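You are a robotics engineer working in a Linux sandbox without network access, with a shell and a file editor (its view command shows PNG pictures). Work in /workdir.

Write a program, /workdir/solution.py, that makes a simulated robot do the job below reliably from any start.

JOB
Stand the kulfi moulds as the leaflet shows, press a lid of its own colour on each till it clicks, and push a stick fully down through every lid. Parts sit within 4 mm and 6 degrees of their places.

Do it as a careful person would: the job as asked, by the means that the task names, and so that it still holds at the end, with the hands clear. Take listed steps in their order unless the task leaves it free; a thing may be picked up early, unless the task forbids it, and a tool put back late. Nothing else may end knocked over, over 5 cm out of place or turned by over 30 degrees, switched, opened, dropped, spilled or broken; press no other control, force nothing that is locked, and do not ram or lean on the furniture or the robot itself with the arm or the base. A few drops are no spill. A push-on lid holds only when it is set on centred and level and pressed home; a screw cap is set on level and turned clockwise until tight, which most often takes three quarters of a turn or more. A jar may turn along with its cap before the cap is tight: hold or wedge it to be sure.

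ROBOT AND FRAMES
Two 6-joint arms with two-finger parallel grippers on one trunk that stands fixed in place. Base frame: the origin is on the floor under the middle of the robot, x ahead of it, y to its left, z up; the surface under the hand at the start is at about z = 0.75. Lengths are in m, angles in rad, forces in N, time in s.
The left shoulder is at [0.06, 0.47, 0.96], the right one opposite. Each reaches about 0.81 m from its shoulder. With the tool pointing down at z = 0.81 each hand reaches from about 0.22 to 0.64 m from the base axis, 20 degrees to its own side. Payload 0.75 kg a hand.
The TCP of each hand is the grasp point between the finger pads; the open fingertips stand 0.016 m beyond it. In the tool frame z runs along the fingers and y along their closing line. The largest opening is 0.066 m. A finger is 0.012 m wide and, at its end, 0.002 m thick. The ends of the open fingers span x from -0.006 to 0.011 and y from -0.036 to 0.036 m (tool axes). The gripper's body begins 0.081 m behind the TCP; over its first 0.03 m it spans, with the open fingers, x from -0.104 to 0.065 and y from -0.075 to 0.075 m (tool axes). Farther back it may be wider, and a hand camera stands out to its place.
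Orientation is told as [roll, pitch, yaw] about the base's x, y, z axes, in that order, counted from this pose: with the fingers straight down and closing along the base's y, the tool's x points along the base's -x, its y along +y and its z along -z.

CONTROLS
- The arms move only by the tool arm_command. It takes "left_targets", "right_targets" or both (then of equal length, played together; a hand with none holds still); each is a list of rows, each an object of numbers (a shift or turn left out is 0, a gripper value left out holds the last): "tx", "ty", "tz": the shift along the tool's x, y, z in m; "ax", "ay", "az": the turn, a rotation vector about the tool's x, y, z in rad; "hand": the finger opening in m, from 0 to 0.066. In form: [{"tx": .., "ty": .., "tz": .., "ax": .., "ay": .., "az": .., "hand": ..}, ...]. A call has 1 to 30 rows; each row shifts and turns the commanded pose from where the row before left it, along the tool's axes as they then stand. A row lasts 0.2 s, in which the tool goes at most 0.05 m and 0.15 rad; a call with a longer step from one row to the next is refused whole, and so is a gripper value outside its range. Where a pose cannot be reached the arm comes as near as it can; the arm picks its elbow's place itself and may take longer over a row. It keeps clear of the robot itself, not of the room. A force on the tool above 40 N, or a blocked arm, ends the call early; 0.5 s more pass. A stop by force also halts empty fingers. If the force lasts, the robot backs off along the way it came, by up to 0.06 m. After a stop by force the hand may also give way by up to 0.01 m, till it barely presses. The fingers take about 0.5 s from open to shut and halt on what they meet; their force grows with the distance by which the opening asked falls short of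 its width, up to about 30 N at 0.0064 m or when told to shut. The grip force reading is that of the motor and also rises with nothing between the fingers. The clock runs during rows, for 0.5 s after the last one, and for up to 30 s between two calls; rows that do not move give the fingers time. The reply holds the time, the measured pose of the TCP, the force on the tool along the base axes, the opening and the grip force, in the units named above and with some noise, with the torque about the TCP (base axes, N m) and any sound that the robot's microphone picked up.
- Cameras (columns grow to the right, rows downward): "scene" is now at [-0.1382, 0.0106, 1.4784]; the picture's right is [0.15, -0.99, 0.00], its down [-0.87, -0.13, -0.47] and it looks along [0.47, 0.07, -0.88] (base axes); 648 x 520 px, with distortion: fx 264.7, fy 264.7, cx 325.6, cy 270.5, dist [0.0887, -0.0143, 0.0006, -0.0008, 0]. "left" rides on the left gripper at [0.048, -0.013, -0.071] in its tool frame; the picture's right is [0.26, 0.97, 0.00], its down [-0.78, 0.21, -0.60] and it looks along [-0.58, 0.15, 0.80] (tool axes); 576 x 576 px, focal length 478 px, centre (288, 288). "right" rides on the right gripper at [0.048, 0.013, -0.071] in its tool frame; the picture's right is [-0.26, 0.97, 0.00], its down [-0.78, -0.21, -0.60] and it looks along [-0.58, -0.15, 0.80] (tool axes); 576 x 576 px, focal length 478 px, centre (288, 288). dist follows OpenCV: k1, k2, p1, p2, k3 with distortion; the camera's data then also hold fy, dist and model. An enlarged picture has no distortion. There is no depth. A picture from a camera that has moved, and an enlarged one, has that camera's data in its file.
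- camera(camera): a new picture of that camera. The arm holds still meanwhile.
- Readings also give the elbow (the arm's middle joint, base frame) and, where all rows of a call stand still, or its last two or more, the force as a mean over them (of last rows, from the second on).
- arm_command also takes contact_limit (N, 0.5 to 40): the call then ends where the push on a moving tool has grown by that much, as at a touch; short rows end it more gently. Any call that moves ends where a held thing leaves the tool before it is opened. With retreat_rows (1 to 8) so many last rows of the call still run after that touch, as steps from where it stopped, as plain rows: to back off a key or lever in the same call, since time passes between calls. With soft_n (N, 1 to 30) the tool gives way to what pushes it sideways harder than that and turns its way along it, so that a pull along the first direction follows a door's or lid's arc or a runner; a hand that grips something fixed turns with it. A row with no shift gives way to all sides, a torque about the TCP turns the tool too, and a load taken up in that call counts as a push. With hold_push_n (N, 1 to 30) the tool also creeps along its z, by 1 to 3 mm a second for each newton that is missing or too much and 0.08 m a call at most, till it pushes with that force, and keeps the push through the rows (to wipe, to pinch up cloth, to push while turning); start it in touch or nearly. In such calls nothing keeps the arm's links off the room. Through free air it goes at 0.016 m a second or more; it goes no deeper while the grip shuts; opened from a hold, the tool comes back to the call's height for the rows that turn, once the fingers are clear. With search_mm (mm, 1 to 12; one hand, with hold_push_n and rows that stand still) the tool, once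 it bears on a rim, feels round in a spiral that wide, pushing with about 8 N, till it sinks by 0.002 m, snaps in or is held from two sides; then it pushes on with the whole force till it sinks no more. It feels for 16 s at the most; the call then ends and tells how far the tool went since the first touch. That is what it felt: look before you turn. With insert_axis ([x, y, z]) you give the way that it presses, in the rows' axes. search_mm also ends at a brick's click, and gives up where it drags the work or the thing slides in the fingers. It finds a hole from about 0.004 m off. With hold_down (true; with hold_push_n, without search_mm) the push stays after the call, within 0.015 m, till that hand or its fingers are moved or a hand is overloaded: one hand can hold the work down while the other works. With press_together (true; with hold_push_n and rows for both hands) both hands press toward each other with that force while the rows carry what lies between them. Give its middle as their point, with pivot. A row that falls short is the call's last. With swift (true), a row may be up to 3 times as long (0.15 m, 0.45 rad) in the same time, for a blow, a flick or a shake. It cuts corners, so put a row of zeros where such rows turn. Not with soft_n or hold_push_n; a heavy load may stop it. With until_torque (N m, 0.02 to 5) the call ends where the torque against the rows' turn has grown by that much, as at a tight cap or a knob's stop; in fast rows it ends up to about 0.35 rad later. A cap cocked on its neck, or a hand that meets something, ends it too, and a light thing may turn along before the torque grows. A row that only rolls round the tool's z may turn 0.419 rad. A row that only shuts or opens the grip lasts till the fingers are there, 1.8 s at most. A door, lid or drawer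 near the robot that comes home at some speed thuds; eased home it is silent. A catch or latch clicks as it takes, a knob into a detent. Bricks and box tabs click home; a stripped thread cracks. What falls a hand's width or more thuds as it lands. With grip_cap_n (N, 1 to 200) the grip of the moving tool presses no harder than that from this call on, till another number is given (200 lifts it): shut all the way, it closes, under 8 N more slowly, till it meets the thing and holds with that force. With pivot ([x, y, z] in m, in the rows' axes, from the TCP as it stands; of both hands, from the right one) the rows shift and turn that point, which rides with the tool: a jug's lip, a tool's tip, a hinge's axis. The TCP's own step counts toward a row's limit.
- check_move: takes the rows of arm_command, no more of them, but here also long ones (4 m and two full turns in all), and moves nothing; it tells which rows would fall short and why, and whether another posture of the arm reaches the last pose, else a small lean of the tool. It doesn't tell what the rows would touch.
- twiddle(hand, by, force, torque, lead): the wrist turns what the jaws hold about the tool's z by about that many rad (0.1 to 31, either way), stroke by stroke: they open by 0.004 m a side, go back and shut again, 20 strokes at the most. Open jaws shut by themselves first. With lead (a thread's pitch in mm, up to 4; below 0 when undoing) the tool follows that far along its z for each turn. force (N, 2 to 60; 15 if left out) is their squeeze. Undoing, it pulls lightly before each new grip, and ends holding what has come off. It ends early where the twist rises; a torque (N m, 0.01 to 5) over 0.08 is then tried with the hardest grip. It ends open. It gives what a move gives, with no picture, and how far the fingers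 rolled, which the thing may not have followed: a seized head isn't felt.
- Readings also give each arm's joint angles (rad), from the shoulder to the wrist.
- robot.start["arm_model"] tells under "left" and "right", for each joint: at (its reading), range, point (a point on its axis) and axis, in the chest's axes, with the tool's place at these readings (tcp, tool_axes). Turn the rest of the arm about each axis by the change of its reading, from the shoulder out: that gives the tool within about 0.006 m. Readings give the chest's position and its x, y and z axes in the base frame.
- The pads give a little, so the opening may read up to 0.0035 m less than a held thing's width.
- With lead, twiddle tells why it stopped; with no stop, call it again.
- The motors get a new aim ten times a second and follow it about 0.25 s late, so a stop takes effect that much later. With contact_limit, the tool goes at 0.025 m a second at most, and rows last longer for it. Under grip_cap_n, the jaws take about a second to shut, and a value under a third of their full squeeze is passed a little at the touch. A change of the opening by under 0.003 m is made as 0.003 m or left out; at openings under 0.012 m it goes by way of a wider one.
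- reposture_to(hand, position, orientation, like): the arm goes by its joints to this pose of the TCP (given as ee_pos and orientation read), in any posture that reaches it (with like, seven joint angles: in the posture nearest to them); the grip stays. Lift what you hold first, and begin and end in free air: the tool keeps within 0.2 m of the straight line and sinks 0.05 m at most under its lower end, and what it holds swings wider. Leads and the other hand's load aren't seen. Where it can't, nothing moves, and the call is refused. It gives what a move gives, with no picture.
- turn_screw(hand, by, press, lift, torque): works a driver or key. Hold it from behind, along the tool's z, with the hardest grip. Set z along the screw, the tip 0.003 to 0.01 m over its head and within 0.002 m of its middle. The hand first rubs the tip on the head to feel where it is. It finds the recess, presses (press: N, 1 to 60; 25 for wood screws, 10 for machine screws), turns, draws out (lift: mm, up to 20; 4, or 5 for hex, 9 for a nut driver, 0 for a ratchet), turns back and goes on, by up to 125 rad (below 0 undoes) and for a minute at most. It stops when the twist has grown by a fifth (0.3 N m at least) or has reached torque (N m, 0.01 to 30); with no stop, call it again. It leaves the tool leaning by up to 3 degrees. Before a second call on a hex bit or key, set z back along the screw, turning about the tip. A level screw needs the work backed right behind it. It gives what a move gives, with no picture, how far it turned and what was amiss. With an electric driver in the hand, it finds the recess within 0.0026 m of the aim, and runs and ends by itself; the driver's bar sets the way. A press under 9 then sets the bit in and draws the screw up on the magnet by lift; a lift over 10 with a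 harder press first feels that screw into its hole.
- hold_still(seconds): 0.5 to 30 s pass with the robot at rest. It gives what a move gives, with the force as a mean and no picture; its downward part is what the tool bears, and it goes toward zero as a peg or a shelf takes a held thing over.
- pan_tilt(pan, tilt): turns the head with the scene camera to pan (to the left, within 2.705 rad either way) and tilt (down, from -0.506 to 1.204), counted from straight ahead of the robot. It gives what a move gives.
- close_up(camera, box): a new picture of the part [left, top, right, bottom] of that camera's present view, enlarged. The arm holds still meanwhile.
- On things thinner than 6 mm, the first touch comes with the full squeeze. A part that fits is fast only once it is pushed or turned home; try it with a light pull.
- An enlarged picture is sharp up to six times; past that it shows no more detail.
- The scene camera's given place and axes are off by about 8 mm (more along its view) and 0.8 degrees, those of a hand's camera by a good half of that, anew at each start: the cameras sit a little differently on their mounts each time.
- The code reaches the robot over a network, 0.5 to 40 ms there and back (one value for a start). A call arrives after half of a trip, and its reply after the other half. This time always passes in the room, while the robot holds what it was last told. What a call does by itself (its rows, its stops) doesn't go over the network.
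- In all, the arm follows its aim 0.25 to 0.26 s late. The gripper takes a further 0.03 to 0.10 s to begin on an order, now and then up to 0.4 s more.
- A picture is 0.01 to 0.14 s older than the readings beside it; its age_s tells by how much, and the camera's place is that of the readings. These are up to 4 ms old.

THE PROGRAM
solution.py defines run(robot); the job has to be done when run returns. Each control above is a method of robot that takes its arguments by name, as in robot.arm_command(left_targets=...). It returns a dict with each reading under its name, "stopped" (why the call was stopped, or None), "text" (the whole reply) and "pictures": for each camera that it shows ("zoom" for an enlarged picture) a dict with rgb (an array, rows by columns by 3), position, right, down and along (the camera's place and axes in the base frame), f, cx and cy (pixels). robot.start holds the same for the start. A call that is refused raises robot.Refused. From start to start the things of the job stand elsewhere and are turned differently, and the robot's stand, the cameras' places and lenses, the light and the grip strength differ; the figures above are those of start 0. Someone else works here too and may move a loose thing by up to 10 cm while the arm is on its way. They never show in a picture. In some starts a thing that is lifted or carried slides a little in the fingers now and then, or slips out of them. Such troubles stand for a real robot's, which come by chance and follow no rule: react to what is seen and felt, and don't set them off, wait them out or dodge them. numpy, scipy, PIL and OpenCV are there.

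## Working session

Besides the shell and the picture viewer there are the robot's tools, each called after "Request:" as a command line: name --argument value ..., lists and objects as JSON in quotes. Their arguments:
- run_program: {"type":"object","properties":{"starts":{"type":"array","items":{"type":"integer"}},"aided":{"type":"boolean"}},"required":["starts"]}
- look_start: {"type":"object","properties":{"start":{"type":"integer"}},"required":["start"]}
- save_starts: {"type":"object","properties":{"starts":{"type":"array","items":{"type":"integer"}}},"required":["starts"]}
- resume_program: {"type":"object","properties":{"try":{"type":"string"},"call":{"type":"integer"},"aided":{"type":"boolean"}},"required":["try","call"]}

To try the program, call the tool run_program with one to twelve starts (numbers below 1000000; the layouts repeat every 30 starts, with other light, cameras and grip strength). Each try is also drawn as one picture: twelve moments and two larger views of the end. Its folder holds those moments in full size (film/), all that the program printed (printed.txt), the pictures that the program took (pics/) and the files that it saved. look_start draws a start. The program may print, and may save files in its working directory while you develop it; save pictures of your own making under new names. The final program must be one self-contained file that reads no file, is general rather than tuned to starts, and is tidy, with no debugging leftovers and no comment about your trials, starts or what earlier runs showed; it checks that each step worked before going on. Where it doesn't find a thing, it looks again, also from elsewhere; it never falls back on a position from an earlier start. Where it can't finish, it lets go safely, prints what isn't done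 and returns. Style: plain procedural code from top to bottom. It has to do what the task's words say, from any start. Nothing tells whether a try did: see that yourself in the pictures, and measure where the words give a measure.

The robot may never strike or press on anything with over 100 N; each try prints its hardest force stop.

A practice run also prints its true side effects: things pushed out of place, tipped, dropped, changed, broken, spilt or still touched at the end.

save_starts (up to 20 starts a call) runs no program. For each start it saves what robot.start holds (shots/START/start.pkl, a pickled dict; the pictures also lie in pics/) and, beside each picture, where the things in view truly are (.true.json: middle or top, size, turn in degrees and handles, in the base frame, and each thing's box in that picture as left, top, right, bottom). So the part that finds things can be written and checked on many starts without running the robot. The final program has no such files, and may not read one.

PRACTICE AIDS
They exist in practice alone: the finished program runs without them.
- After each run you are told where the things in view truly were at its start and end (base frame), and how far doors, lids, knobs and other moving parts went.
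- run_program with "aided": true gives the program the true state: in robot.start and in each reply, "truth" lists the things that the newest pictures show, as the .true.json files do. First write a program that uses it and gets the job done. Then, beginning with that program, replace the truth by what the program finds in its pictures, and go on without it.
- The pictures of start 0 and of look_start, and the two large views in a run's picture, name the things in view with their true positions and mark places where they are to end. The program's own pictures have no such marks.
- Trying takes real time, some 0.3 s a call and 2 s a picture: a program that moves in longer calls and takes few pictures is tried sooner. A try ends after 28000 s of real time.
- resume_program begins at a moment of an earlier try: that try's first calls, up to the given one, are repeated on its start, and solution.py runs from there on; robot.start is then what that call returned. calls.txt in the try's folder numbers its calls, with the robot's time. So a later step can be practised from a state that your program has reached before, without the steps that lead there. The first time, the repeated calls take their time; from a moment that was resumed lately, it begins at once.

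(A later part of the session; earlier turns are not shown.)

```bash
cd /workdir && ls && wc -l src/*.py && cat build.sh && cat dev/hooks.py && cat src/a_head.py src/b_parts.py src/c_vis.py
```

```text
__pycache__
build.sh
dev
pics
runs
shots
solution.py
src
start0
tab.py
   38 src/a_head.py
  107 src/b_parts.py
  170 src/c_vis.py
  197 src/d_arm.py
  130 src/e_room.py
  211 src/f_look.py
  220 src/f_survey.py
   89 src/g_plan.py
  255 src/h_act.py
  165 src/i_job.py
 1582 total
#!/bin/bash
# usage: build.sh [experiment file]
cat src/[a-y]_*.py dev/hooks.py "$@" > solution.py
python3 -m py_compile solution.py

import pickle, time
np.set_printoptions(precision=2,suppress=True,linewidth=200)
DBG={'n':0,'log':open('log.txt','w'),'calls':0,'cap':1200,'wall':5400,'t0':time.time()}
class Cap(BaseException): pass
def note(*a):
    DBG['log'].write(f"[{DBG['calls']}] "+' '.join(np.array2string(np.asarray(x),precision=1,floatmode='fixed').replace('  ',' ') if isinstance(x,np.ndarray) else f'{x:.4g}' if isinstance(x,float) else str(x) for x in a)+'\n'); DBG['log'].flush()
def show(tag,v,e):
    im=np.clip(v['image'][:,:,::-1],0,255).astype(np.uint8).copy()
    if 'mask' in v:
        cs,_=cv2.findContours(v['mask'],cv2.RETR_LIST,cv2.CHAIN_APPROX_SIMPLE); cv2.drawContours(im,cs,-1,(255,0,255),1)
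    if len(e):
        o,s,a=find_edges(v,e,2)
        for u,oo,ss in zip(project(v,e[:,:3]),o,s):
            cv2.circle(im,tuple(np.round(u*16).astype(int).tolist()),16,(255,60,0) if ss>0 and abs(oo)<1 else (0,0,255),-1,cv2.LINE_AA,4)
    if im.shape[0]==576: im=im[::-1,::-1]
    DBG['n']+=1; cv2.imwrite(f"d{DBG['calls']:04d}_{DBG['n']%100:02d}_{tag}.jpg",im)
class Spy:
    def __init__(s,r): s.r=r; s.start=r.start; s.Refused=r.Refused; s.truth=None
    def __getattr__(s,n):
        f=getattr(s.r,n)
        def g(*a,**k):
            DBG['calls']+=1; r=f(*a,**k)
            if r.get('truth'): s.truth=r['truth']
            extra=[l for l in r.get('text','').split('\n') if not l.startswith(('t:','left_','right_','chest','head','stops so far')) and 'joints allow' not in l and l.strip()]
            DBG['t']=r.get('t',0)
            if DBG['calls']>DBG['cap'] or time.time()-DBG['t0']>DBG['wall']: note('CAP'); raise Cap()
            if n=='arm_command' and (r['stopped'] or extra): note('  >>',r['stopped'],extra)
            return r
        return g
def truth_of(robot,part):
    c=apply(part['pose'],UP*{'mould':.05,'lid':.01,'stick':.0675}[part['kind']])
    t=min((t for t in robot.truth or [] if part['kind'] in t['name']),key=lambda t:np.linalg.norm(t['centre']-c),default=None)
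    return t,(None if t is None else (c-t['centre'])*1000)
def tell(robot,part,base=None):
    t,e=truth_of(robot,part)
    if t:
        b=truth_of(robot,base)[1] if base and base['kind'] in ROUND else None
        note('TRUTH',t['name'],'est-true',e,'base',b,'tilt',t['tilt'],'est tilt',float(np.degrees(np.arccos(min(1,part['pose'][2,2])))),t['foot_top_z'])
def _dump(name):
    f=globals()[name]
    def g(view,*a,**k):
        blob=pickle.dumps(({k:v for k,v in view.items() if k in('pose','f','centre','mask')},np.clip(view['image'],0,255).astype(np.uint8),[{k:v for k,v in x.items() if k not in('views','lens')} if isinstance(x,dict) else x for x in a]))
        r=f(view,*a,**k)
        if not r and DBG.setdefault('dumps',0)<25 and (name!='see_held' or a[-1]) and (name!='refit' or len(a[1])>1 or len(a)<4):
            DBG['dumps']+=1; open(f"f{DBG['calls']:04d}_{name}.pkl",'wb').write(blob)
        return r
    globals()[name]=g
for _n in ('look','refit','see_held'): _dump(_n)
_settle=settle
def settle(robot,arm,target,tol,point=(0,0,0)):
    n=DBG['calls']; r=_settle(robot,arm,target,tol,point); note('settle',r,DBG['calls']-n,miss_at(arm,target,point)*1000); return r

def checkpoint(world,places):
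    w={k:v for k,v in world.items() if k not in('views','lens')}
    pickle.dump((w,places),open(f"c{DBG['calls']:04d}.pkl",'wb')); return f"t={DBG.get('t')} wall={time.time()-DBG['t0']:.0f} cpu={time.process_time():.0f}"
_run=run
def run(robot):
    try: _run(robot)
    except Cap: print('capped')
import cv2
import numpy as np
from scipy.spatial.transform import Rotation

MM = 0.001
DEG = np.pi / 180
UP = np.array([0.0, 0.0, 1.0])


# ---------------------------------------------------------------- frames

def frame(position=(0, 0, 0), axes=np.eye(3)):
    T = np.eye(4)
    T[:3, :3], T[:3, 3] = axes, position
    return T


def turn(vector):
    return cv2.Rodrigues(np.array(vector, float))[0]


def apply(T, points):
    return np.asarray(points) @ T[:3, :3].T + T[:3, 3]


def twist(x, pivot):
    """The rigid motion with shift x[:3] and rotation vector x[3:] about pivot."""
    R = turn(x[3:])
    return frame(pivot + x[:3] - R @ pivot, R)


def twist_of(T, pivot):
    return np.r_[apply(T, pivot) - pivot, Rotation.from_matrix(T[:3, :3]).as_rotvec()]


def spread(*sigmas):
    return np.diag(np.square(sigmas))


# ---------------------------------------------------------------- the parts
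# A part is a dict with its kind and its pose; the origin lies under its middle and z points up.

BOARD = 0.759       # datum for all heights; the head's camera and both arms are corrected to it
# Round parts: walls as (z0, r0, z1, r1); rings on a wall, on a top face and where the colour shows as (z, r).
ROUND = {
    "mould": {"height": 0.100, "radius": 0.023, "paint": [(0.077, 0.022), (0.070, 0.021)],
              "walls": [(0.001, 0.0111, 0.085, 0.023), (0.085, 0.023, 0.099, 0.023)],
              "wall rings": [(0.0833, 0.0228), (0.0634, 0.0201), (0.0, 0.011)], "top rings": [(0.100, 0.0224)]},
    "lid": {"height": 0.014, "radius": 0.0263, "paint": [(0.007, 0.0263), (0.014, 0.021), (0.017, 0.0081)],
            "walls": [(0.001, 0.0263, 0.013, 0.0263)],
            "wall rings": [(0.0, 0.0263)], "top rings": [(0.014, 0.0263), (0.020, 0.0081), (0.020, 0.0055)]},
    "stick": {"height": 0.135, "radius": 0.00275,
              "walls": [(0.003, 0.00275, 0.132, 0.00275)],
              "wall rings": [(0.0003, 0.0018)] * 3, "top rings": [(0.135, 0.0016)]},
}
# Boxes: half length, half width and height.
BOXES = {"rack": (0.082, 0.125, 0.060), "mould block": (0.075, 0.115, 0.045), "stick block": (0.030, 0.120, 0.041),
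         "leaflet": (0.072, 0.2105, 0.264)}
# The rack's holes and the leaflet's discs, in the order of the leaflet's steps: left to right, far before near.
HOLES = np.array([[x, y, 0] for y in (0.078, 0, -0.078) for x in (0.039, -0.039)])
DISCS = np.array([[x, y, 0] for y in (-0.1228, -0.1514, -0.1800) for x in (0.0787, 0.0501)])
CARD = frame((-0.072, 0, 0), turn([0, -60.6 * DEG, 0]))
# What the blocks hold at first, and where.
SOCKETS = {"mould block": ("mould", [[x, y, 0] for x in (-0.04, 0.04) for y in (-0.075, 0, 0.075)]),
           "stick block": ("stick", [[0, y, 0.006] for y in np.linspace(0.1, -0.1, 6)])}
# How high each part's foot stands above the board when it is home, and the height of the lid's boss.
HOME = {"mould": 0.003, "lid": 0.091, "stick": 0.023}
BOSS = 0.020
LYING = frame((-0.05, 0, 0.011), turn([0, 82 * DEG, 0]))     # a mould on its side, with its mouth toward x


def part_height(part):
    return BOXES[part["kind"]][2] if part["kind"] in BOXES else ROUND[part["kind"]]["height"]


def arc(centre, radius, middle=0.0, half=np.pi, bright=0):
    """Edge points on a level circle; a row holds the point, the tangent and 1 for a thin bright line, -1 for a wall's side."""
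    count = max(2, int(half * np.sqrt(radius) * 100))
    a = middle + half * ((np.arange(count) + 0.5) * 2 / count - 1)
    zero = np.zeros(count)
    return np.c_[centre + radius * np.c_[np.cos(a), np.sin(a), zero], -np.sin(a), np.cos(a), zero, zero + bright]


def line(start, end, step=0.003, sort=0):
    start, way = np.array(start), np.subtract(end, start)
    count = max(2, int(np.linalg.norm(way) / step))
    share = (np.arange(count)[:, None] + 0.5) / count
    return np.c_[start + share * way, np.tile(way / np.linalg.norm(way), (count, 1)), np.full(count, sort)]


def shifted(edges, T):
    return np.c_[apply(T, edges[:, :3]), edges[:, 3:6] @ T[:3, :3].T, edges[:, 6:]]


def box_edges(kind):
    length, width, top = BOXES[kind]
    if kind == "leaflet":
        corners = np.array([[0.3, width, 0], [0, width, 0], [0, -width, 0], [0.3, -width, 0]])
        edges = [line(corners[k - 1], corners[k], 0.01) for k in range(4)] + [arc(disc, 0.0096)[::2] for disc in DISCS]
        return shifted(np.concatenate(edges), CARD)
    corners = np.array([[1, 1, 1], [-1, 1, 1], [-1, -1, 1], [1, -1, 1]]) * [length, width, top]
    edges = [line(corners[k - 1], corners[k], 0.007) for k in range(4)]
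    if kind == "rack":
        edges += [arc(hole + UP * top, 0.0206) for hole in HOLES]
    return np.concatenate(edges)


def shape_edges(kind, eye):
    """The edges of a part in its own frame, as they show from eye."""
    if kind in BOXES:
        return box_edges(kind)
    shape, edges = ROUND[kind], []
    bearing, distance = np.arctan2(eye[1], eye[0]), np.hypot(eye[0], eye[1])
    for z0, r0, z1, r1 in shape["walls"]:
        half = np.arccos(np.clip((r0 + (r1 - r0) * (eye[2] - z0) / (z1 - z0)) / distance, -1, 1))
        for side in (-1, 1):
            out = turn(UP * (bearing + side * half))[:, 0]
            edges.append(line(*[r0 * out + UP * z0, r1 * out + UP * z1][::side], sort=-1))
    half = np.arccos(min(1, shape["radius"] / distance))
    edges += [arc(UP * z, r, bearing, 0.85 * half) for z, r in shape["wall rings"]]
    for z, r in shape["top rings"]:
        if eye[2] - z > 0.1 * distance:
            edges.append(arc(UP * z, r, bright=kind == "mould"))
        elif r > 0.02:
            edges.append(arc(UP * z, shape["radius"], bearing, half))
    return np.concatenate(edges)


def hidden(points, eye, part):
    """Which points the part hides from eye."""
    card = part["kind"] == "leaflet"
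    into = np.linalg.inv(part["pose"] @ CARD @ frame((0.15, 0, 0)) if card else part["pose"])
    points = apply(into, points)
    ray = apply(into, eye) - points + 1e-9
    if part["kind"] in BOXES:
        size = np.array((0.15, BOXES["leaflet"][1], 0) if card else BOXES[part["kind"]]) + MM
        shares = np.sort([(size - points) / ray, (size * [-1, -1, 0] - points) / ray], axis=0)
        return np.maximum(shares[0].max(1), 0) < np.minimum(shares[1].min(1), 1)
    shape = ROUND[part["kind"]]
    ends = np.sort(np.clip((np.array([[-MM, shape["height"] + MM]]) - points[:, 2:]) / ray[:, 2:], 0, 1), axis=1)
    share = np.clip(-(points[:, :2] * ray[:, :2]).sum(1) / (ray[:, :2] ** 2).sum(1), ends[:, 0], ends[:, 1])
    nearest = points + share[:, None] * ray
    radius = np.interp(nearest[:, 2], shape["walls"][0][0::2], shape["walls"][0][1::2])
    return (ends[:, 1] > ends[:, 0]) & (np.hypot(nearest[:, 0], nearest[:, 1]) < radius + 1.5 * MM)


# ---------------------------------------------------------------- edges in pictures

EDGE_NOISE = 1.5    # pixels
BLOOM = 0.8         # pixels by which a round part may look wider or thinner than it is
MODEL_ERROR = 0.4 * MM
RANDOM = np.random.default_rng(0)


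def make_view(picture):
    u, _, vt = np.linalg.svd(np.array([picture["right"], picture["down"], picture["along"]], float).T)
    return {"pose": frame(picture["position"], u @ vt), "f": picture["f"],
            "centre": np.array([picture["cx"], picture["cy"]]) - 0.5,
            "image": cv2.GaussianBlur(picture["rgb"].astype(np.float32), (0, 0), 0.9),
            "mask": np.zeros(picture["rgb"].shape[:2], np.uint8)}


def project(view, points):
    d = (points - view["pose"][:3, 3]) @ view["pose"][:3, :3]
    return d[..., :2] / np.maximum(d[..., 2:], 1e-3) * view["f"] + view["centre"]


def in_picture(view, pixels, margin=3):
    rows, columns = view["image"].shape[:2]
    return ((pixels >= margin) & (pixels < [columns - 1 - margin, rows - 1 - margin])).all(-1)


def sample(image, pixels):
    return cv2.remap(image, pixels.astype(np.float32), None, cv2.INTER_LINEAR, borderMode=cv2.BORDER_REPLICATE)


def normals(view, edges):
    pixels = project(view, edges[:, :3])
    along = project(view, edges[:, :3] + 1e-5 * edges[:, 3:6]) - pixels
    along /= np.linalg.norm(along, axis=1, keepdims=True) + 1e-12
    return pixels, along[:, ::-1] * [1, -1]


def edge_maps(view):
    """How clearly each pixel lies on an edge, in per cent, for eight directions."""
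    if "maps" not in view:
        gx, gy = (cv2.Sobel(view["image"], cv2.CV_32F, k, 1 - k) / 8 for k in (1, 0))
        xx, xy, yy = (gx * gx).sum(2), (gx * gy).sum(2), (gy * gy).sum(2)
        view["maps"] = []
        for angle in np.arange(8) * np.pi / 8:
            across = (xx + yy) / 2 + (xx - yy) / 2 * float(np.cos(2 * angle)) + xy * float(np.sin(2 * angle))
            clear = np.sqrt(np.maximum(across, 0)) - 1.8 * np.sqrt(np.maximum(xx + yy - across, 0))
            view["maps"].append(np.clip((clear - 1) * 100 / 6, 0, 100).astype(np.uint8))
    return view["maps"]


def match_scores(view, edges, points, slack):
    """Mean edge evidence for many trial placements (points) of the same edges, within slack pixels."""
    slack = int(np.clip(round(slack), 1, 12))
    if slack not in view:
        size = np.ones((slack | 1, slack | 1), np.uint8)
        wide = [cv2.GaussianBlur(cv2.dilate(m, size).astype(np.float32), (0, 0), slack / 2) for m in edge_maps(view)]
        view[slack] = np.array([np.rint(m - 0.7 * cv2.blur(m, (6 * slack + 9,) * 2)).astype(np.int8) for m in wide])
    across = normals(view, edges)[1]
    direction = np.round(np.arctan2(across[:, 1], across[:, 0]) * 8 / np.pi).astype(int) % 8
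    pixels = project(view, points)
    seen = in_picture(view, pixels, 0)
    index = np.where(seen[..., None], pixels + 0.5, 0).astype(int)
    return (view[slack][direction, index[..., 1], index[..., 0]] * seen).mean(-1) / 100


def find_edges(view, edges, reach):
    """For each model point the offset, along its normal, of the best edge within reach pixels."""
    pixels, across = normals(view, edges)
    offsets = np.arange(-reach - 0.5, reach + 0.6, 0.5)

    def profile(shift):
        line = pixels[:, None] + (offsets + shift)[..., None] * across[:, None]
        along = 1.5 * (across[:, ::-1] * [1, -1])[:, None]
        return sum(sample(view["image"], line + k * along) for k in (-1, 0, 1)) / 3

    response = np.linalg.norm(profile(0.75) - profile(-0.75), axis=2)
    if (edges[:, 6] > 0).any():
        distance = np.linalg.norm(edges[:, :3] - view["pose"][:3, 3], axis=1, keepdims=True)
        flank = np.clip(view["f"] * MM / distance, 2, 7)
        bright = profile(0).min(2) - (profile(flank).min(2) + profile(-flank).min(2)) / 2
        response = np.where(edges[:, 6:7] > 0, bright, response)
    inner = response[:, 1:-1]
    peak = (inner >= response[:, :-2]) & (inner > response[:, 2:]) & (inner > 6)
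    merit = peak * np.sqrt(np.clip(inner, 0, 60)) * np.exp(-0.5 * (offsets[1:-1] / reach) ** 2)
    best, rows = merit.argmax(1) + 1, np.arange(len(edges))
    low, top, high = (response[rows, best + k] for k in (-1, 0, 1))
    offset = offsets[best] + 0.25 * np.clip((high - low) / np.maximum(2 * top - low - high, 1e-6), -1, 1)
    return offset, peak.any(1) * np.clip(top / 20, 0, 1), across


def outline_of(view, parts, others=()):
    """For fit: a function that gives the visible edges of parts that have moved as one among the others."""
    def outline(motion):
        eye = apply(np.linalg.inv(motion), view["pose"][:3, 3])
        owned = [shifted(shape_edges(part["kind"], apply(np.linalg.inv(part["pose"]), eye)), part["pose"])
                 for part in parts] + [np.zeros((0, 7))]
        owner = np.concatenate([np.full(len(edges), k) for k, edges in enumerate(owned)])
        edges = np.concatenate(owned)
        keep = np.ones(len(edges), bool)
        for k, part in enumerate(parts):
            keep &= (owner == k) | ~hidden(edges[:, :3], eye, part)
        edges = shifted(edges[keep], motion)
        keep = in_picture(view, project(view, edges[:, :3]))
        for part in others:
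            keep &= ~hidden(edges[:, :3], view["pose"][:3, 3], part)
        column, row = project(view, edges[keep, :3]).astype(int).T
        return edges[keep][view["mask"][row, column] == 0]
    return outline


def search(view, edges, pivot, prior):
    """A rough twist of the edges onto the picture's, by narrowing a cloud of guesses."""
    edges = edges[::max(1, len(edges) // 130)]
    lever = edges[:, :3] - pivot
    pixel = np.median(np.linalg.norm(edges[:, :3] - view["pose"][:3, 3], axis=1)) / view["f"]
    root, whiten = np.linalg.cholesky(prior), np.linalg.inv(prior)
    guesses, size = np.zeros((1, 6)), 1.0
    while True:
        steps = RANDOM.standard_normal((2500, 6)) @ root.T * size
        blur = np.sqrt(np.mean((steps[:50, None, :3] + np.cross(steps[:50, None, 3:], lever)) ** 2)) / pixel
        guesses = np.r_[guesses, guesses[RANDOM.integers(len(guesses), size=len(steps))] + steps]
        points = edges[:, :3] + guesses[:, None, :3] + np.cross(guesses[:, None, 3:], lever)
        score = match_scores(view, edges, points, blur / 2.5) - 0.002 * ((guesses @ whiten) * guesses).sum(1)
        guesses = guesses[np.argsort(-score)[:30]]
        if blur < 4:
            return guesses[0]
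        size *= 0.45


def fit(view, outline, pivot, prior):
    """Lay a model on a picture. outline(motion) gives the model's visible edges after that motion.

    Returns the motion, the covariance of its twist about pivot, and the share of edge points that were found.
    """
    edges = outline(np.eye(4))
    if len(edges) < 12:
        return np.eye(4), prior, 0.0
    x = search(view, edges, pivot, prior)
    whiten = np.diag(np.full(7, BLOOM ** -2))
    whiten[:6, :6] = np.linalg.inv(prior)
    grain = np.clip(MODEL_ERROR * view["f"] / np.median(np.linalg.norm(edges[:, :3] - view["pose"][:3, 3], axis=1)), 1, 2.5)
    for reach in np.maximum((7, 5, 3, 2, 2), np.round(2 * grain)):
        edges = outline(twist(x, pivot))
        if len(edges) < 12:
            return np.eye(4), prior, 0.0
        offset, strength, across = find_edges(view, edges, reach)
        d = (edges[:, :3] - view["pose"][:3, 3]) @ view["pose"][:3, :3]
        slope = np.c_[across, -(across * d[:, :2]).sum(1) / d[:, 2]] * view["f"] / d[:, 2:] @ view["pose"][:3, :3].T
        J = np.c_[slope, np.cross(edges[:, :3] - pivot - x[:3], slope), edges[:, 6] < 0]
        step = np.zeros(7)
        for scale in (reach, reach / 2, reach / 3, reach / 4):
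            weight = strength / (1 + ((offset - J @ step) / scale) ** 2) ** 2 / EDGE_NOISE ** 2
            covariance = np.linalg.inv(J.T @ (J * weight[:, None]) + whiten)
            step = covariance @ (J.T @ (weight * offset) - whiten[:, :6] @ x)
        x = x + step[:6]
    found = (strength > 0) & (np.abs(offset - J @ step) < grain)
    return twist(x, pivot), covariance[:6, :6], found.mean()


def colour_at(view, points):
    """The name of the colour at those points, or None if too few of them show one."""
    if len(points) < 5:
        return None
    hue, saturation, _ = cv2.cvtColor(sample(view["image"], project(view, points)[None]) / 255, cv2.COLOR_RGB2HSV)[0].T
    if np.mean(saturation > 0.25) < 0.3:
        return None
    hue = np.median((hue[saturation > 0.25] + 140) % 360 - 140)
    note('colour', float(hue))
    return "pink" if hue < 14 else "yellow" if hue < 64 else "green"
```

```bash
cd /workdir && cat src/d_arm.py src/e_room.py src/f_look.py
```

```text
# ---------------------------------------------------------------- the arms

SHOULDERS = {"left": np.array([0.06, 0.47, 0.96]), "right": np.array([0.06, -0.47, 0.96])}
LINKS = (0.30587, 0.300, 0.19975)
JOINT_AXES = np.eye(3)[[2, 1, 1, 0, 1, 0]]
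JOINT_ZEROS = np.array([0, -1.3752, -0.195, 0, 0, 0])
JOINT_SIGNS = {"left": np.array([-1, 1, 1, -1, 1, -1]), "right": np.ones(6)}
STIFFNESS = np.array([43, 265, 227, 10.4, 37, 10.4])
FRICTION = np.array([4.5, 10, 8, 1.5, 2.5, 5.5]) * 1e-3
JOINT_RANGES = np.array([[-2.0, -3.0, 0.27, -2.6, 0.2, -2.9], [2.0, 0.2, 2.75, 2.6, 2.15, 2.9]])
LEAST_BEND, EASY_BEND = 0.25, 0.5
DOWN = np.diag([-1.0, 1.0, -1.0])
OPEN = 0.066
PAD = np.array([0.003, 0.0, 0.008])
# What is estimated for each arm, with its spread: joint offsets, a shift of the whole arm,
# a twist that varies with the posture, and the twist of a held part in the fingers.
ERRORS = np.array([0.015, 0.01, 0.015, 0.035, 0.03, 0.035] + [0.013, 0.013, 0.008] + [0.0025] * 3 + [0.015] * 3
                  + [0.0015, 0.0005, 0.0015, 0.04, 0.04, 0.03])
POSTURE, GRIP = slice(9, 15), slice(15, 21)


def kinematics(side, q):
    """The TCP's pose at joint angles q, and the Jacobian."""
    R, point, axes, points = np.eye(3), SHOULDERS[side], [], []
    for axis, angle, length in zip(JOINT_AXES, q, (0, LINKS[0], LINKS[1], 0, LINKS[2], 0)):
        axes.append(R @ axis)
        points.append(point)
        R = R @ turn(axis * angle)
        point = point + length * R[:, 0]
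    return frame(point, R[:, ::-1] * [-1, 1, 1]), np.c_[np.cross(axes, point - np.array(points)), axes].T


def error_map(J):
    return np.c_[J, np.eye(6)[:, :3], np.eye(6), np.zeros((6, 6))]


def true_pose(arm, q=None):
    pose, J = kinematics(arm["side"], arm["q"] if q is None else q)
    return twist(error_map(J) @ arm["error"], pose[:3, 3]) @ pose


def grip_of(arm):
    """The pose of the held part in the tool frame."""
    return twist(arm["error"][GRIP], PAD) @ arm["grip"]


def pose_gap(target, pose):
    return twist_of(target @ np.linalg.inv(pose), pose[:3, 3])


def wrist_of(side, pose):
    return pose[:3, 3] - LINKS[2] * pose[:3, 2] - SHOULDERS[side]


def joints_at(side, pose):
    """Joint angles for a pose of the TCP, with the elbow up and the wrist bent the way it starts."""
    wrist, upper, fore = wrist_of(side, pose), LINKS[0], LINKS[1]
    bend = np.arccos(np.clip((wrist @ wrist - upper ** 2 - fore ** 2) / (2 * upper * fore), -1, np.cos(LEAST_BEND)))
    swing = np.arctan2(wrist[1], wrist[0])
    lift = -np.arctan2(wrist[2], np.hypot(*wrist[:2])) - np.arctan2(fore * np.sin(bend), upper + fore * np.cos(bend))
    rest = (turn(UP * swing) @ turn([0, lift + bend, 0])).T @ (pose[:3, 2::-1] * [1, 1, -1])
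    return np.array([swing, lift, bend, np.arctan2(rest[1, 0], -rest[2, 0]), np.arccos(np.clip(rest[0, 0], -1, 1)),
                     np.arctan2(rest[0, 1], rest[0, 2])])


def solve(arm, target, rounds=4):
    """Joint angles that bring the TCP truly to target, or as near as the elbow allows."""
    q = joints_at(arm["side"], target)
    for _ in range(rounds):
        q = joints_at(arm["side"], kinematics(arm["side"], q)[0] @ np.linalg.inv(true_pose(arm, q)) @ target)
    return q


def workable(q, margin=0.0):
    """Whether the joints are in their ranges, with elbow and wrist not so straight that they can't be steered."""
    return bool(((q > JOINT_RANGES[0] + margin) & (q < JOINT_RANGES[1] - margin)).all())


def read_pose(reply, side):
    return frame(reply[side + "_ee_pos"], Rotation.from_euler("xyz", reply[side + "_orientation"]).as_matrix() @ DOWN)


def take_pose(arm, pose):
    """Bring the arm's joint angles in line with a pose reading."""
    near, J = kinematics(arm["side"], arm["q"])
    A = J * np.array([5, 5, 5, 1, 1, 1])[:, None]
    arm["q"] = arm["q"] + np.linalg.solve(A.T @ A + 0.02 * np.eye(6), A.T @ (pose_gap(pose, near) * [5, 5, 5, 1, 1, 1]))


def take_reading(arm, reply):
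    side = arm["side"]
    arm["q"] = np.delete(reply[side + "_joint angles"], 2) * JOINT_SIGNS[side] + JOINT_ZEROS
    take_pose(arm, read_pose(reply, side))
    arm["opening"] = reply[side + "_gripper_width"]
    arm["clicks"] += any(word in text for text in reply.get("text", "").splitlines() if text.startswith("heard")
                         for word in ("snap", "click"))


def make_arm(robot, side):
    mount = np.linalg.inv(read_pose(robot.start, side)) @ make_view(robot.start["pictures"][side])["pose"]
    arm = {"side": side, "aim": read_pose(robot.start, side), "stated mount": mount, "mount": mount,
           "holds": None, "parked": False, "clicks": 0,
           "error": np.zeros(21), "error spread": spread(*ERRORS), "lean": np.zeros(6),
           "lag": np.c_[np.zeros(6), FRICTION], "lag spread": np.array([spread(0.005, f / 4) for f in FRICTION])}
    take_reading(arm, robot.start)
    arm["seen at"] = arm["aim"]
    return arm


def learn_lag(arm, miss, distance):
    """Each joint rests at a bias plus or minus a friction band behind its aim; refine both from the miss."""
    for j in range(6):
        h = np.array([1, arm["lean"][j]])
        P = arm["lag spread"][j] + spread(FRICTION[j] * 0.08 + 0.01 * distance, FRICTION[j] * 0.02)
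        gain = P @ h / (h @ P @ h + (0.001 + FRICTION[j] * 0.15) ** 2)
        arm["lag"][j] += gain * miss[j]
        arm["lag spread"][j] = P - np.outer(gain, h @ P)
    arm["lag"][:, 1] = np.clip(arm["lag"][:, 1], FRICTION / 3, FRICTION * 1.8)


def drive(robot, arm, path, free=True, push=None):
    """Send the joints along path; push gives a downward force for each step. Returns whether nothing stopped it."""
    rows, before, start, arm["parked"] = [], arm["q"], arm["q"], False
    for k, q in enumerate(path):
        load = kinematics(arm["side"], q)[1][2] * -push[k] / STIFFNESS if push is not None else 0
        arm["lean"] = np.clip(arm["lean"] + (q - before + load) / 0.001, -1, 1)
        aim = kinematics(arm["side"], q + arm["lag"][:, 0] + arm["lag"][:, 1] * arm["lean"] + load)[0]
        step = twist_of(np.linalg.inv(arm["aim"]) @ aim, np.zeros(3))
        parts = int(max(np.linalg.norm(step[:3]) / 0.048, np.linalg.norm(step[3:]) / 0.145)) + 1
        for n in range(parts):
            shift = turn(-step[3:] * n / parts) @ step[:3] / parts
            rows.append(dict(zip(("tx", "ty", "tz", "ax", "ay", "az"), np.r_[shift, step[3:] / parts].tolist())))
        arm["aim"], before = aim, q
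    for first in range(0, len(rows), 30):
        if not command(robot, arm, rows[first:first + 30]):
            return False
    if free:
        learn_lag(arm, np.clip(path[-1] - arm["q"], -0.015, 0.015), np.abs(arm["q"] - start).max())
    return True


def command(robot, arm, rows):
    """Run the rows. Returns whether they ran in full; if not, the arm's aim starts anew from where it is."""
    reply = robot.arm_command(**{arm["side"] + "_targets": rows})
    take_reading(arm, reply)
    if reply["stopped"] or arm["side"] + " hand out of reach" in reply["text"]:
        arm["aim"], arm["lean"] = read_pose(reply, arm["side"]), np.zeros(6)
        arm["lag spread"][:, 0, 0] += 0.005 ** 2
        return False
    return True


def set_fingers(robot, arm, opening):
    command(robot, arm, [{"hand": float(opening)}, {}])


def between(arm, start, end, share):
    """A pose on the way from start to end that swings about the shoulder and never turns the hand right round."""
    shoulder, ends = SHOULDERS[arm["side"]], []
    for pose in (start, end):
        x, y, z = pose[:3, 3] - shoulder
        bearing = np.arctan2(y, x)
        closing = turn(-UP * bearing) @ pose[:3, 1]
        yaw = bearing + np.arctan2(-closing[0], closing[1])
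        ends.append(np.r_[np.hypot(x, y), z, bearing, yaw, cv2.Rodrigues(turn(-UP * yaw) @ pose[:3, :3] @ DOWN)[0][:, 0]])
    radius, z, bearing, yaw, *lean = ends[0] + share * (ends[1] - ends[0])
    return frame(shoulder + turn(UP * bearing) @ [radius, 0, z], turn(UP * yaw) @ turn(lean) @ DOWN)


def leg(arm, first, last, pace):
    """Joint angles from first to last, easing in and out, with steps of about pace."""
    start, end = true_pose(arm, first), true_pose(arm, last)
    length = max(np.linalg.norm(end[:3, 3] - start[:3, 3]), 0.3 * np.abs(last - first)[3:].max())
    count = int(np.ceil(length / pace + 1.2 * min(length / pace, 2)))
    shares = (1 - np.cos(np.pi * np.arange(1, count) / max(count, 1))) / 2
    return [solve(arm, between(arm, start, end, share)) for share in shares] + [last]


def move(robot, arm, target, pace=0.012, free=True):
    return drive(robot, arm, leg(arm, arm["q"], solve(arm, target), pace), free)


def miss_at(arm, target, point):
    return apply(true_pose(arm), point) - apply(target, point)


def settle(robot, arm, target, tolerance, point=(0, 0, 0)):
    """Move till the point (tool frame) is within tolerance of where it lies at target; height counts half."""
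    for _ in range(7):
        if np.linalg.norm(miss_at(arm, target, point) * [1, 1, 0.5]) < tolerance \
                and np.linalg.norm(pose_gap(target, true_pose(arm))[3:5]) < DEG:
            return True
        if not move(robot, arm, target):
            return False
    return np.linalg.norm(miss_at(arm, target, point)) < 3 * tolerance


# ---------------------------------------------------------------- keeping clear of things

SWIVELS = np.array(sorted([-7, 7, *range(-120, 121, 15)], key=abs)) * DEG


def finger_points(opening, side):
    """Points along the edges of one finger, in the tool frame."""
    sections = np.array([[16, -1.4, 8.7, 0, 2], [0, -6.6, 11.7, 1.5, 8.4], [-35, -20, 23, 5, 24], [-52, -28, 28, 6, 27]])
    z = np.array([16, 8, 0, -12, -24, -35, -44, -52])
    low, high, inner, outer = (np.interp(-z, -sections[:, 0], sections[:, k]) for k in range(1, 5))
    points = np.concatenate([np.c_[x, y, z] for x in (low, high) for y in (inner, outer)]) * MM
    return (points + [0, opening / 2, 0]) * [1, side, 1]


def hand_points(arm, opening):
    """Points on the outside of the hand and of what it holds, in the tool frame."""
    camera = np.copysign(13, arm["mount"][1, 3])
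    body = [(x, y, z) for x, z in ((20, -73), (-18, -73), (0, -73), (31, -95), (-38, -95)) for y in np.linspace(-76, 76, 13)]
    body += [(x, camera + y, z) for x, z in ((48, -69), (63, -76), (62, -88), (45, -92)) for y in (-11, 0, 11)]
    body += [(x, y, z) for x, z in ((25, -120), (25, -150), (25, -200), (-75, -95), (-112, -100)) for y in (-25, 0, 25)]
    return np.concatenate([finger_points(opening, 1), finger_points(opening, -1), np.array(body) * MM])


def held_points(kind, grip):
    walls = ROUND[kind]["walls"][0]
    return apply(grip, np.concatenate([arc(UP * z, np.interp(z, walls[::2], walls[1::2]))[::4, :3]
                                       for z in np.linspace(0, ROUND[kind]["height"], 4)]))


def obstacles(world, *apart):
    """Upright prisms, as rows of x, y, yaw, half length, half width, corner radius and top."""
    rows = [[0, 0, 0, 0, 0, 0, BOARD - 1]]
    for part in without(standing(world), apart):
        T = part["pose"]
        if part["kind"] in BOXES:
            length, width, height = BOXES[part["kind"]]
            rows.append([T[0, 3], T[1, 3], np.arctan2(T[1, 0], T[0, 0]), length, width, 0, T[2, 3] + height])
        else:
            shape = ROUND[part["kind"]]
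            axis = T[:3, 2] * shape["top rings"][-1][0]
            middle = T[:3, 3] + axis / 2
            top = middle[2] + abs(axis[2]) / 2 + shape["radius"] * np.hypot(T[0, 2], T[1, 2])
            rows.append([*middle[:2], np.arctan2(axis[1], axis[0]), np.hypot(*axis[:2]) / 2, 0, shape["radius"], top])
    return np.array(rows)


def clearance(points, prisms):
    x, y, yaw, length, width, radius, top = prisms.T
    dx, dy = points[:, :1] - x, points[:, 1:2] - y
    along, across = np.abs(dx * np.cos(yaw) + dy * np.sin(yaw)) - length, np.abs(dy * np.cos(yaw) - dx * np.sin(yaw)) - width
    aside = np.hypot(np.maximum(along, 0), np.maximum(across, 0)) - radius
    return np.hypot(np.maximum(aside, 0), np.maximum(points[:, 2:] - top, 0)).min()


def raised(pose, height):
    return frame(UP * height) @ pose


def within_reach(arm, pose):
    """The pose, drawn in toward the shoulder as far as the elbow needs."""
    wrist = wrist_of(arm["side"], pose)
    reach = np.sqrt(LINKS[0] ** 2 + LINKS[1] ** 2 + 2 * LINKS[0] * LINKS[1] * np.cos(EASY_BEND))
    excess = max(0, 1 - np.sqrt(max(reach ** 2 - wrist[2] ** 2, 0)) / np.hypot(wrist[0], wrist[1]))
    return frame(-excess * wrist * [1, 1, 0]) @ pose


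def travel(robot, world, arm, end):
    """Go to the pose end: up, across at the lowest height that is clear of everything and suits the joints, and down."""
    points, prisms = hand_points(arm, arm["opening"]), obstacles(world)
    if arm["holds"]:
        points = np.r_[points, held_points(arm["holds"]["kind"], grip_of(arm))]
    start, margin, route = true_pose(arm), 0.018 + np.sqrt(arm["error spread"][8, 8]), None
    for height in min(start[2, 3], end[2, 3]) + np.arange(0, 0.4, 0.015):
        corners = [within_reach(arm, raised(pose, height - pose[2, 3])) if height > pose[2, 3] else pose
                   for pose in (start, end)]
        poses = [between(arm, *corners, share) for share in np.linspace(0, 1, 25)]
        if all(clearance(apply(pose, points), prisms) > margin for pose in poses):
            smooth = all(workable(solve(arm, pose, 1)) for pose in poses[1:-1])
            route = corners if smooth or not route else route
            if smooth:
                break
    if not route:
        return False
    stops = [arm["q"]] + [solve(arm, pose) for pose in (*route, end)]
    path = [q for k, pace in enumerate((0.02, 0.03, 0.018)) for q in leg(arm, stops[k], stops[k + 1], pace)]
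    return drive(robot, arm, path)


def tool_pose(point, yaw, tilt, axes=np.eye(3)):
    """The TCP's pose with the pads at point and the fingers leaning by tilt toward yaw, counted in those axes."""
    R = axes @ turn(UP * yaw) @ turn([0, -tilt, 0]) @ DOWN
    return frame(point - R @ PAD, R)


def upright(pose):
    return pose[2, 2] > 0.8


def strain(q):
    """How ill a posture suits fine work."""
    slack = np.minimum(q - JOINT_RANGES[0], JOINT_RANGES[1] - q)
    return ((max(0, 0.75 - q[2]) / 0.16) ** 2 + (max(0, 0.6 - q[4]) / 0.2) ** 2 + 0.6 * q[3] ** 2
            + np.sum((np.maximum(0, 0.18 - slack) / 0.04) ** 2))


def stance(arm, place, height, tilt, opening, rise, prisms, margin=1):
    """The cost and pose of the best way to hold a part that is at place, and to move straight up from there by rise.

    The pads are at that height of the part, and the fingers lean from its axis by tilt.
    """
    points, point, best = hand_points(arm, opening), apply(place, UP * height), (np.inf, None)
    ahead = point - SHOULDERS[arm["side"]] if upright(place) else -np.sign(tilt) * UP
    across = np.cross(place[:3, 2], ahead)
    across /= np.linalg.norm(across)
    for swivel in SWIVELS:
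        pose = tool_pose(point, swivel, tilt, np.c_[np.cross(across, place[:3, 2]), across, place[:3, 2]])
        outside = apply(pose, points)
        room = min(clearance(outside, prisms), outside[points[:, 2] < -0.06, 2].min() - BOARD)
        cost = swivel ** 2 + (max(0, 0.02 - room) / 0.005) ** 2
        if room < 0.002 + 0.004 * margin or outside[:, 2].min() < BOARD - MM or cost > best[0]:
            continue
        for level in (rise, 0):
            q = solve(arm, raised(pose, level), 1)
            cost += strain(q) if workable(q, 0.05 * margin) else np.inf
            if cost > best[0]:
                break
        if cost < best[0]:
            best = (cost, pose)
    return best

# ---------------------------------------------------------------- looking

# How far a part may be from where it is thought to be: on its support, as the hand sees it, and in the fingers.
FLAT = spread(0.002, 0.002, 0.0002, 0.002, 0.002, 0.001)
STANDING = spread(0.002, 0.002, 0.001, 0.005, 0.005, 0.001)
LEANING = spread(0.003, 0.003, 0.003, 0.05, 0.05, 0.001)
TUMBLED = spread(0.005, 0.005, 0.003, 0.07, 0.07, 0.07)
SLID = spread(0.006, 0.006, 0.0002, 0.0005, 0.0005, 0.04)
SLIPPED = spread(0.002, 0.0002, 0.002, 0.01, 0.05, 0.01)
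FINGER_EDGES = np.array([[8.7, 0.2, 16], [-1.4, 0, 15.2], [11.7, 8.4, 0], [-11.4, 2.7, -14]]) * MM


def cover_hand(view, arm, body):
    """Mask the pixels of the fingers, and of the hand's body and the forearm if asked."""
    mask, pose = view["mask"], true_pose(arm)
    groups = [finger_points(arm["opening"], side) for side in (1, -1)]
    if body:
        points, ball = hand_points(arm, arm["opening"]), 0.055 * np.r_[np.eye(3), -np.eye(3)]
        elbow = SHOULDERS[arm["side"]] + turn(UP * arm["q"][0]) @ turn([0, arm["q"][1], 0]) @ [LINKS[0], 0, 0]
        groups += [points[(points[:, 2] < -0.05) & (points[:, 2] > -0.1) & (points[:, 0] > -0.05)],
                   np.r_[points[(points[:, 2] < -0.06) & (np.abs(points[:, 1]) < 0.03)], ball - UP * LINKS[2]],
                   np.r_[ball - UP * LINKS[2], ball + apply(np.linalg.inv(pose), elbow)]]
    for points in groups:
        hull = cv2.convexHull(np.clip(project(view, apply(pose, points)), -9000, 9000).astype(np.int32))
        cv2.fillConvexPoly(mask, hull, 1)
        cv2.polylines(mask, [hull], True, 1, 12)


def hand_picture(robot, arm):
    view = make_view(robot.camera(camera=arm["side"])["pictures"][arm["side"]])
    take_pose(arm, view["pose"] @ np.linalg.inv(arm["stated mount"]))
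    return view


def calibrate_mount(robot, arm):
    """Find where the hand's camera truly sits from the outline of the open fingertips."""
    view = hand_picture(robot, arm)
    view["pose"] = arm["stated mount"]
    tips = [(FINGER_EDGES + [0, arm["opening"] / 2, 0]) * [1, side, 1] for side in (1, -1)]
    edges = np.concatenate([line(tip[a], tip[b], 0.0013)[1:] for tip in tips for a, b in ((0, 1), (0, 2), (1, 3))])
    motion, _, share = fit(view, lambda T: shifted(edges, T), view["pose"][:3, 3], spread(*[0.0045] * 3, *[0.007] * 3))
    note('mount', arm['side'], twist_of(motion, view["pose"][:3, 3]) * 1000, share)
    if share > 0.7:
        arm["mount"] = np.linalg.inv(motion) @ arm["stated mount"]
    return share > 0.7


def renew(arm, block, kept):
    """Keep only a share of what is known about one block of the arm's errors."""
    keep = np.ones(len(ERRORS))
    keep[block] = kept
    arm["error"] = arm["error"] * keep
    arm["error spread"] = arm["error spread"] * np.outer(keep, keep) + np.diag((1 - keep ** 2) * ERRORS ** 2)


def absorb(arm, H, measured, covariance):
    prior = H @ arm["error spread"] @ H.T
    gain = arm["error spread"] @ H.T @ np.linalg.inv(prior)
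    arm["error"] = arm["error"] + gain @ measured
    arm["error spread"] = arm["error spread"] - gain @ (prior - covariance) @ gain.T


def without(parts, group):
    return [part for part in parts if not any(part is other for other in group)]


def standing(world):
    return [part for part in world["parts"] if not part.get("held")]


def with_contents(world, holder):
    return [holder] + [part for part in standing(world) if part.get("in") is holder]


def stack_at(world, point):
    """The mould that stands on the same vertical as point, with its lid and stick."""
    return [part for part in standing(world) if part["kind"] in ROUND and np.linalg.norm(part["pose"][:2, 3] - point[:2]) < 0.012]


def shift_group(group, motion):
    for part in group:
        part["pose"] = motion @ part["pose"]


def in_hand(arm):
    """The held part, as a list, with its pose brought up to date."""
    if not arm["holds"]:
        return []
    arm["holds"]["pose"] = true_pose(arm) @ grip_of(arm)
    return [arm["holds"]]


def hand_view(robot, arm):
    view = hand_picture(robot, arm)
    view["pose"] = true_pose(arm) @ arm["mount"]
    cover_hand(view, arm, False)
    return view


def look(view, world, arm):
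    """Correct the arm's estimate, and the view's pose, by the parts in a hand view. False if they don't fit."""
    read, J = kinematics(arm["side"], arm["q"])
    renew(arm, POSTURE, np.exp(-(np.linalg.norm(pose_gap(read, arm["seen at"]) * [1, 1, 1, 0.2, 0.2, 0.2]) + MM) / 0.15))
    arm["seen at"] = read
    view["pose"] = true_pose(arm) @ arm["mount"]
    H, pivot = error_map(J), read[:3, 3]
    near = [part for part in standing(world) if part["kind"] != "leaflet"
            and np.linalg.norm(part["pose"][:2, 3] - pivot[:2]) < 0.3]
    outline = outline_of(view, near, in_hand(arm))
    count = len(outline(np.eye(4)))
    if count < 30:
        note('look: few points')
        return True
    for doubt in (0, 0, 4) if count > 120 else (0, 0):
        prior = arm["error spread"].copy()
        prior[POSTURE, POSTURE] += doubt * spread(*ERRORS[POSTURE])
        motion, covariance, share = fit(view, outline, pivot, H @ prior @ H.T)
        note('look', arm['side'][0], len(outline(motion)), share, twist_of(motion, pivot) * 1000, np.sqrt(np.diag(covariance))[:3] * 1000)
        if share > 0.55:
            break
    show('look', view, outline(motion))
    if share > 0.48:
        arm["error spread"] = prior
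        absorb(arm, H, twist_of(np.linalg.inv(motion), pivot), covariance)
        view["pose"] = true_pose(arm) @ arm["mount"]
    return share > 0.48


def refit(view, world, group, prior, others=()):
    """Correct the poses of a group of parts, as one, by a view. Returns whether they were seen there."""
    outline = outline_of(view, group, without(standing(world), group) + list(others))
    pivot = apply(group[0]["pose"], UP * part_height(group[0]))
    motion, covariance, share = fit(view, outline, pivot, prior)
    note('refit', group[0]['kind'], len(outline(motion)), share, twist_of(motion, pivot) * 1000, np.sqrt(np.diag(covariance))[:3] * 1000)
    show('refit', view, outline(motion))
    seen = share > (0.36 if group[0]["kind"] == "stick" else 0.5)
    if seen:
        shift_group(group, motion)
    return seen


def refit_rack(view, world, others=()):
    """Correct the rack by a head view, and then each mould in it, as they have some play. False if it isn't there."""
    group = with_contents(world, world["rack"])
    seen = refit(view, world, group, SLID, others)
    for part in group if seen else []:
        if part["kind"] == "mould":
            refit(view, world, stack_at(world, part["pose"][:3, 3]), FLAT, others)
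    return seen


def line_up(views, world, arm, lid):
    """Correct the held stick by how far to the side of the lid's middle it shows in each view. Returns whether all did."""
    stick = in_hand(arm)[0]
    foot, rows = stick["pose"][:3, 3], []
    for view in views:
        shifts = []
        for part, prior in ((stick, LEANING), (lid, STANDING)):
            outline = outline_of(view, [part], without(standing(world) + [stick], [part]))
            motion, _, share = fit(view, outline, foot, prior)
            note('line_up', part['kind'], len(outline(motion)), share, (apply(motion, foot) - foot) * 1000)
            show('line', view, outline(motion))
            if share > 0.45:
                shifts.append(apply(motion, foot))
        across = np.cross(UP, foot - view["pose"][:3, 3])
        if len(shifts) == 2:
            rows.append(np.r_[across, across @ (shifts[0] - shifts[1])] / np.linalg.norm(across))
    system = np.array(rows + list(0.12 * np.eye(4)[:3]))
    error = np.linalg.lstsq(system[:, :3], system[:, 3], rcond=None)[0]
    note('line_up error', len(rows), error * 1000)
    arm["error"][GRIP][:3] += true_pose(arm)[:3, :3].T @ error
    return len(rows) == len(views)


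def see_held(view, world, arm, from_hand):
    """Correct the pose of the held part by a hand view or a head view. Returns whether it was seen."""
    pose = true_pose(arm)
    H = error_map(kinematics(arm["side"], arm["q"])[1]) * (not from_hand)
    H[:3, 15:18] = H[3:, 18:] = pose[:3, :3]
    outline = outline_of(view, in_hand(arm), standing(world))
    pivot = apply(pose, PAD)
    for doubt in (0, 1, 9) if from_hand else (0,):
        prior = arm["error spread"].copy()
        prior[GRIP, GRIP] += doubt * SLIPPED
        motion, covariance, share = fit(view, outline, pivot, H @ prior @ H.T)
        note('held', from_hand, len(outline(motion)), share, twist_of(motion, pivot) * 1000, np.sqrt(np.diag(covariance))[:3] * 1000)
        if share > 0.6:
            break
    show('held', view, outline(motion))
    if share > 0.5:
        arm["error spread"] = prior
        absorb(arm, H, twist_of(motion, pivot), covariance)
    return share > 0.5


def head_view(robot, world, point, radius):
    """An enlarged picture from the head's camera of what lies within radius of point."""
    lens = world["lens"]
    d = (apply(np.linalg.inv(world["head fix"]), point) - lens["position"]) @ np.array([lens["right"], lens["down"], lens["along"]]).T
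    flat = d[:2] / d[2]
    k1, k2 = lens.get("dist", (0, 0))[:2]
    middle = flat * (1 + k1 * (flat @ flat) + k2 * (flat @ flat) ** 2) * lens["f"] + [lens["cx"], lens["cy"]]
    size = np.array(lens["rgb"].shape[1::-1])
    half = np.minimum(lens["f"] * radius / d[2] * size / size[0], size / 2 - 1)
    middle = np.clip(middle, half, size - half)
    box = [int(round(x)) for x in (*(middle - half), *(middle + half))]
    view = make_view(robot.close_up(camera="scene", box=box)["pictures"]["zoom"])
    view["pose"] = world["head fix"] @ view["pose"]
    return view
```

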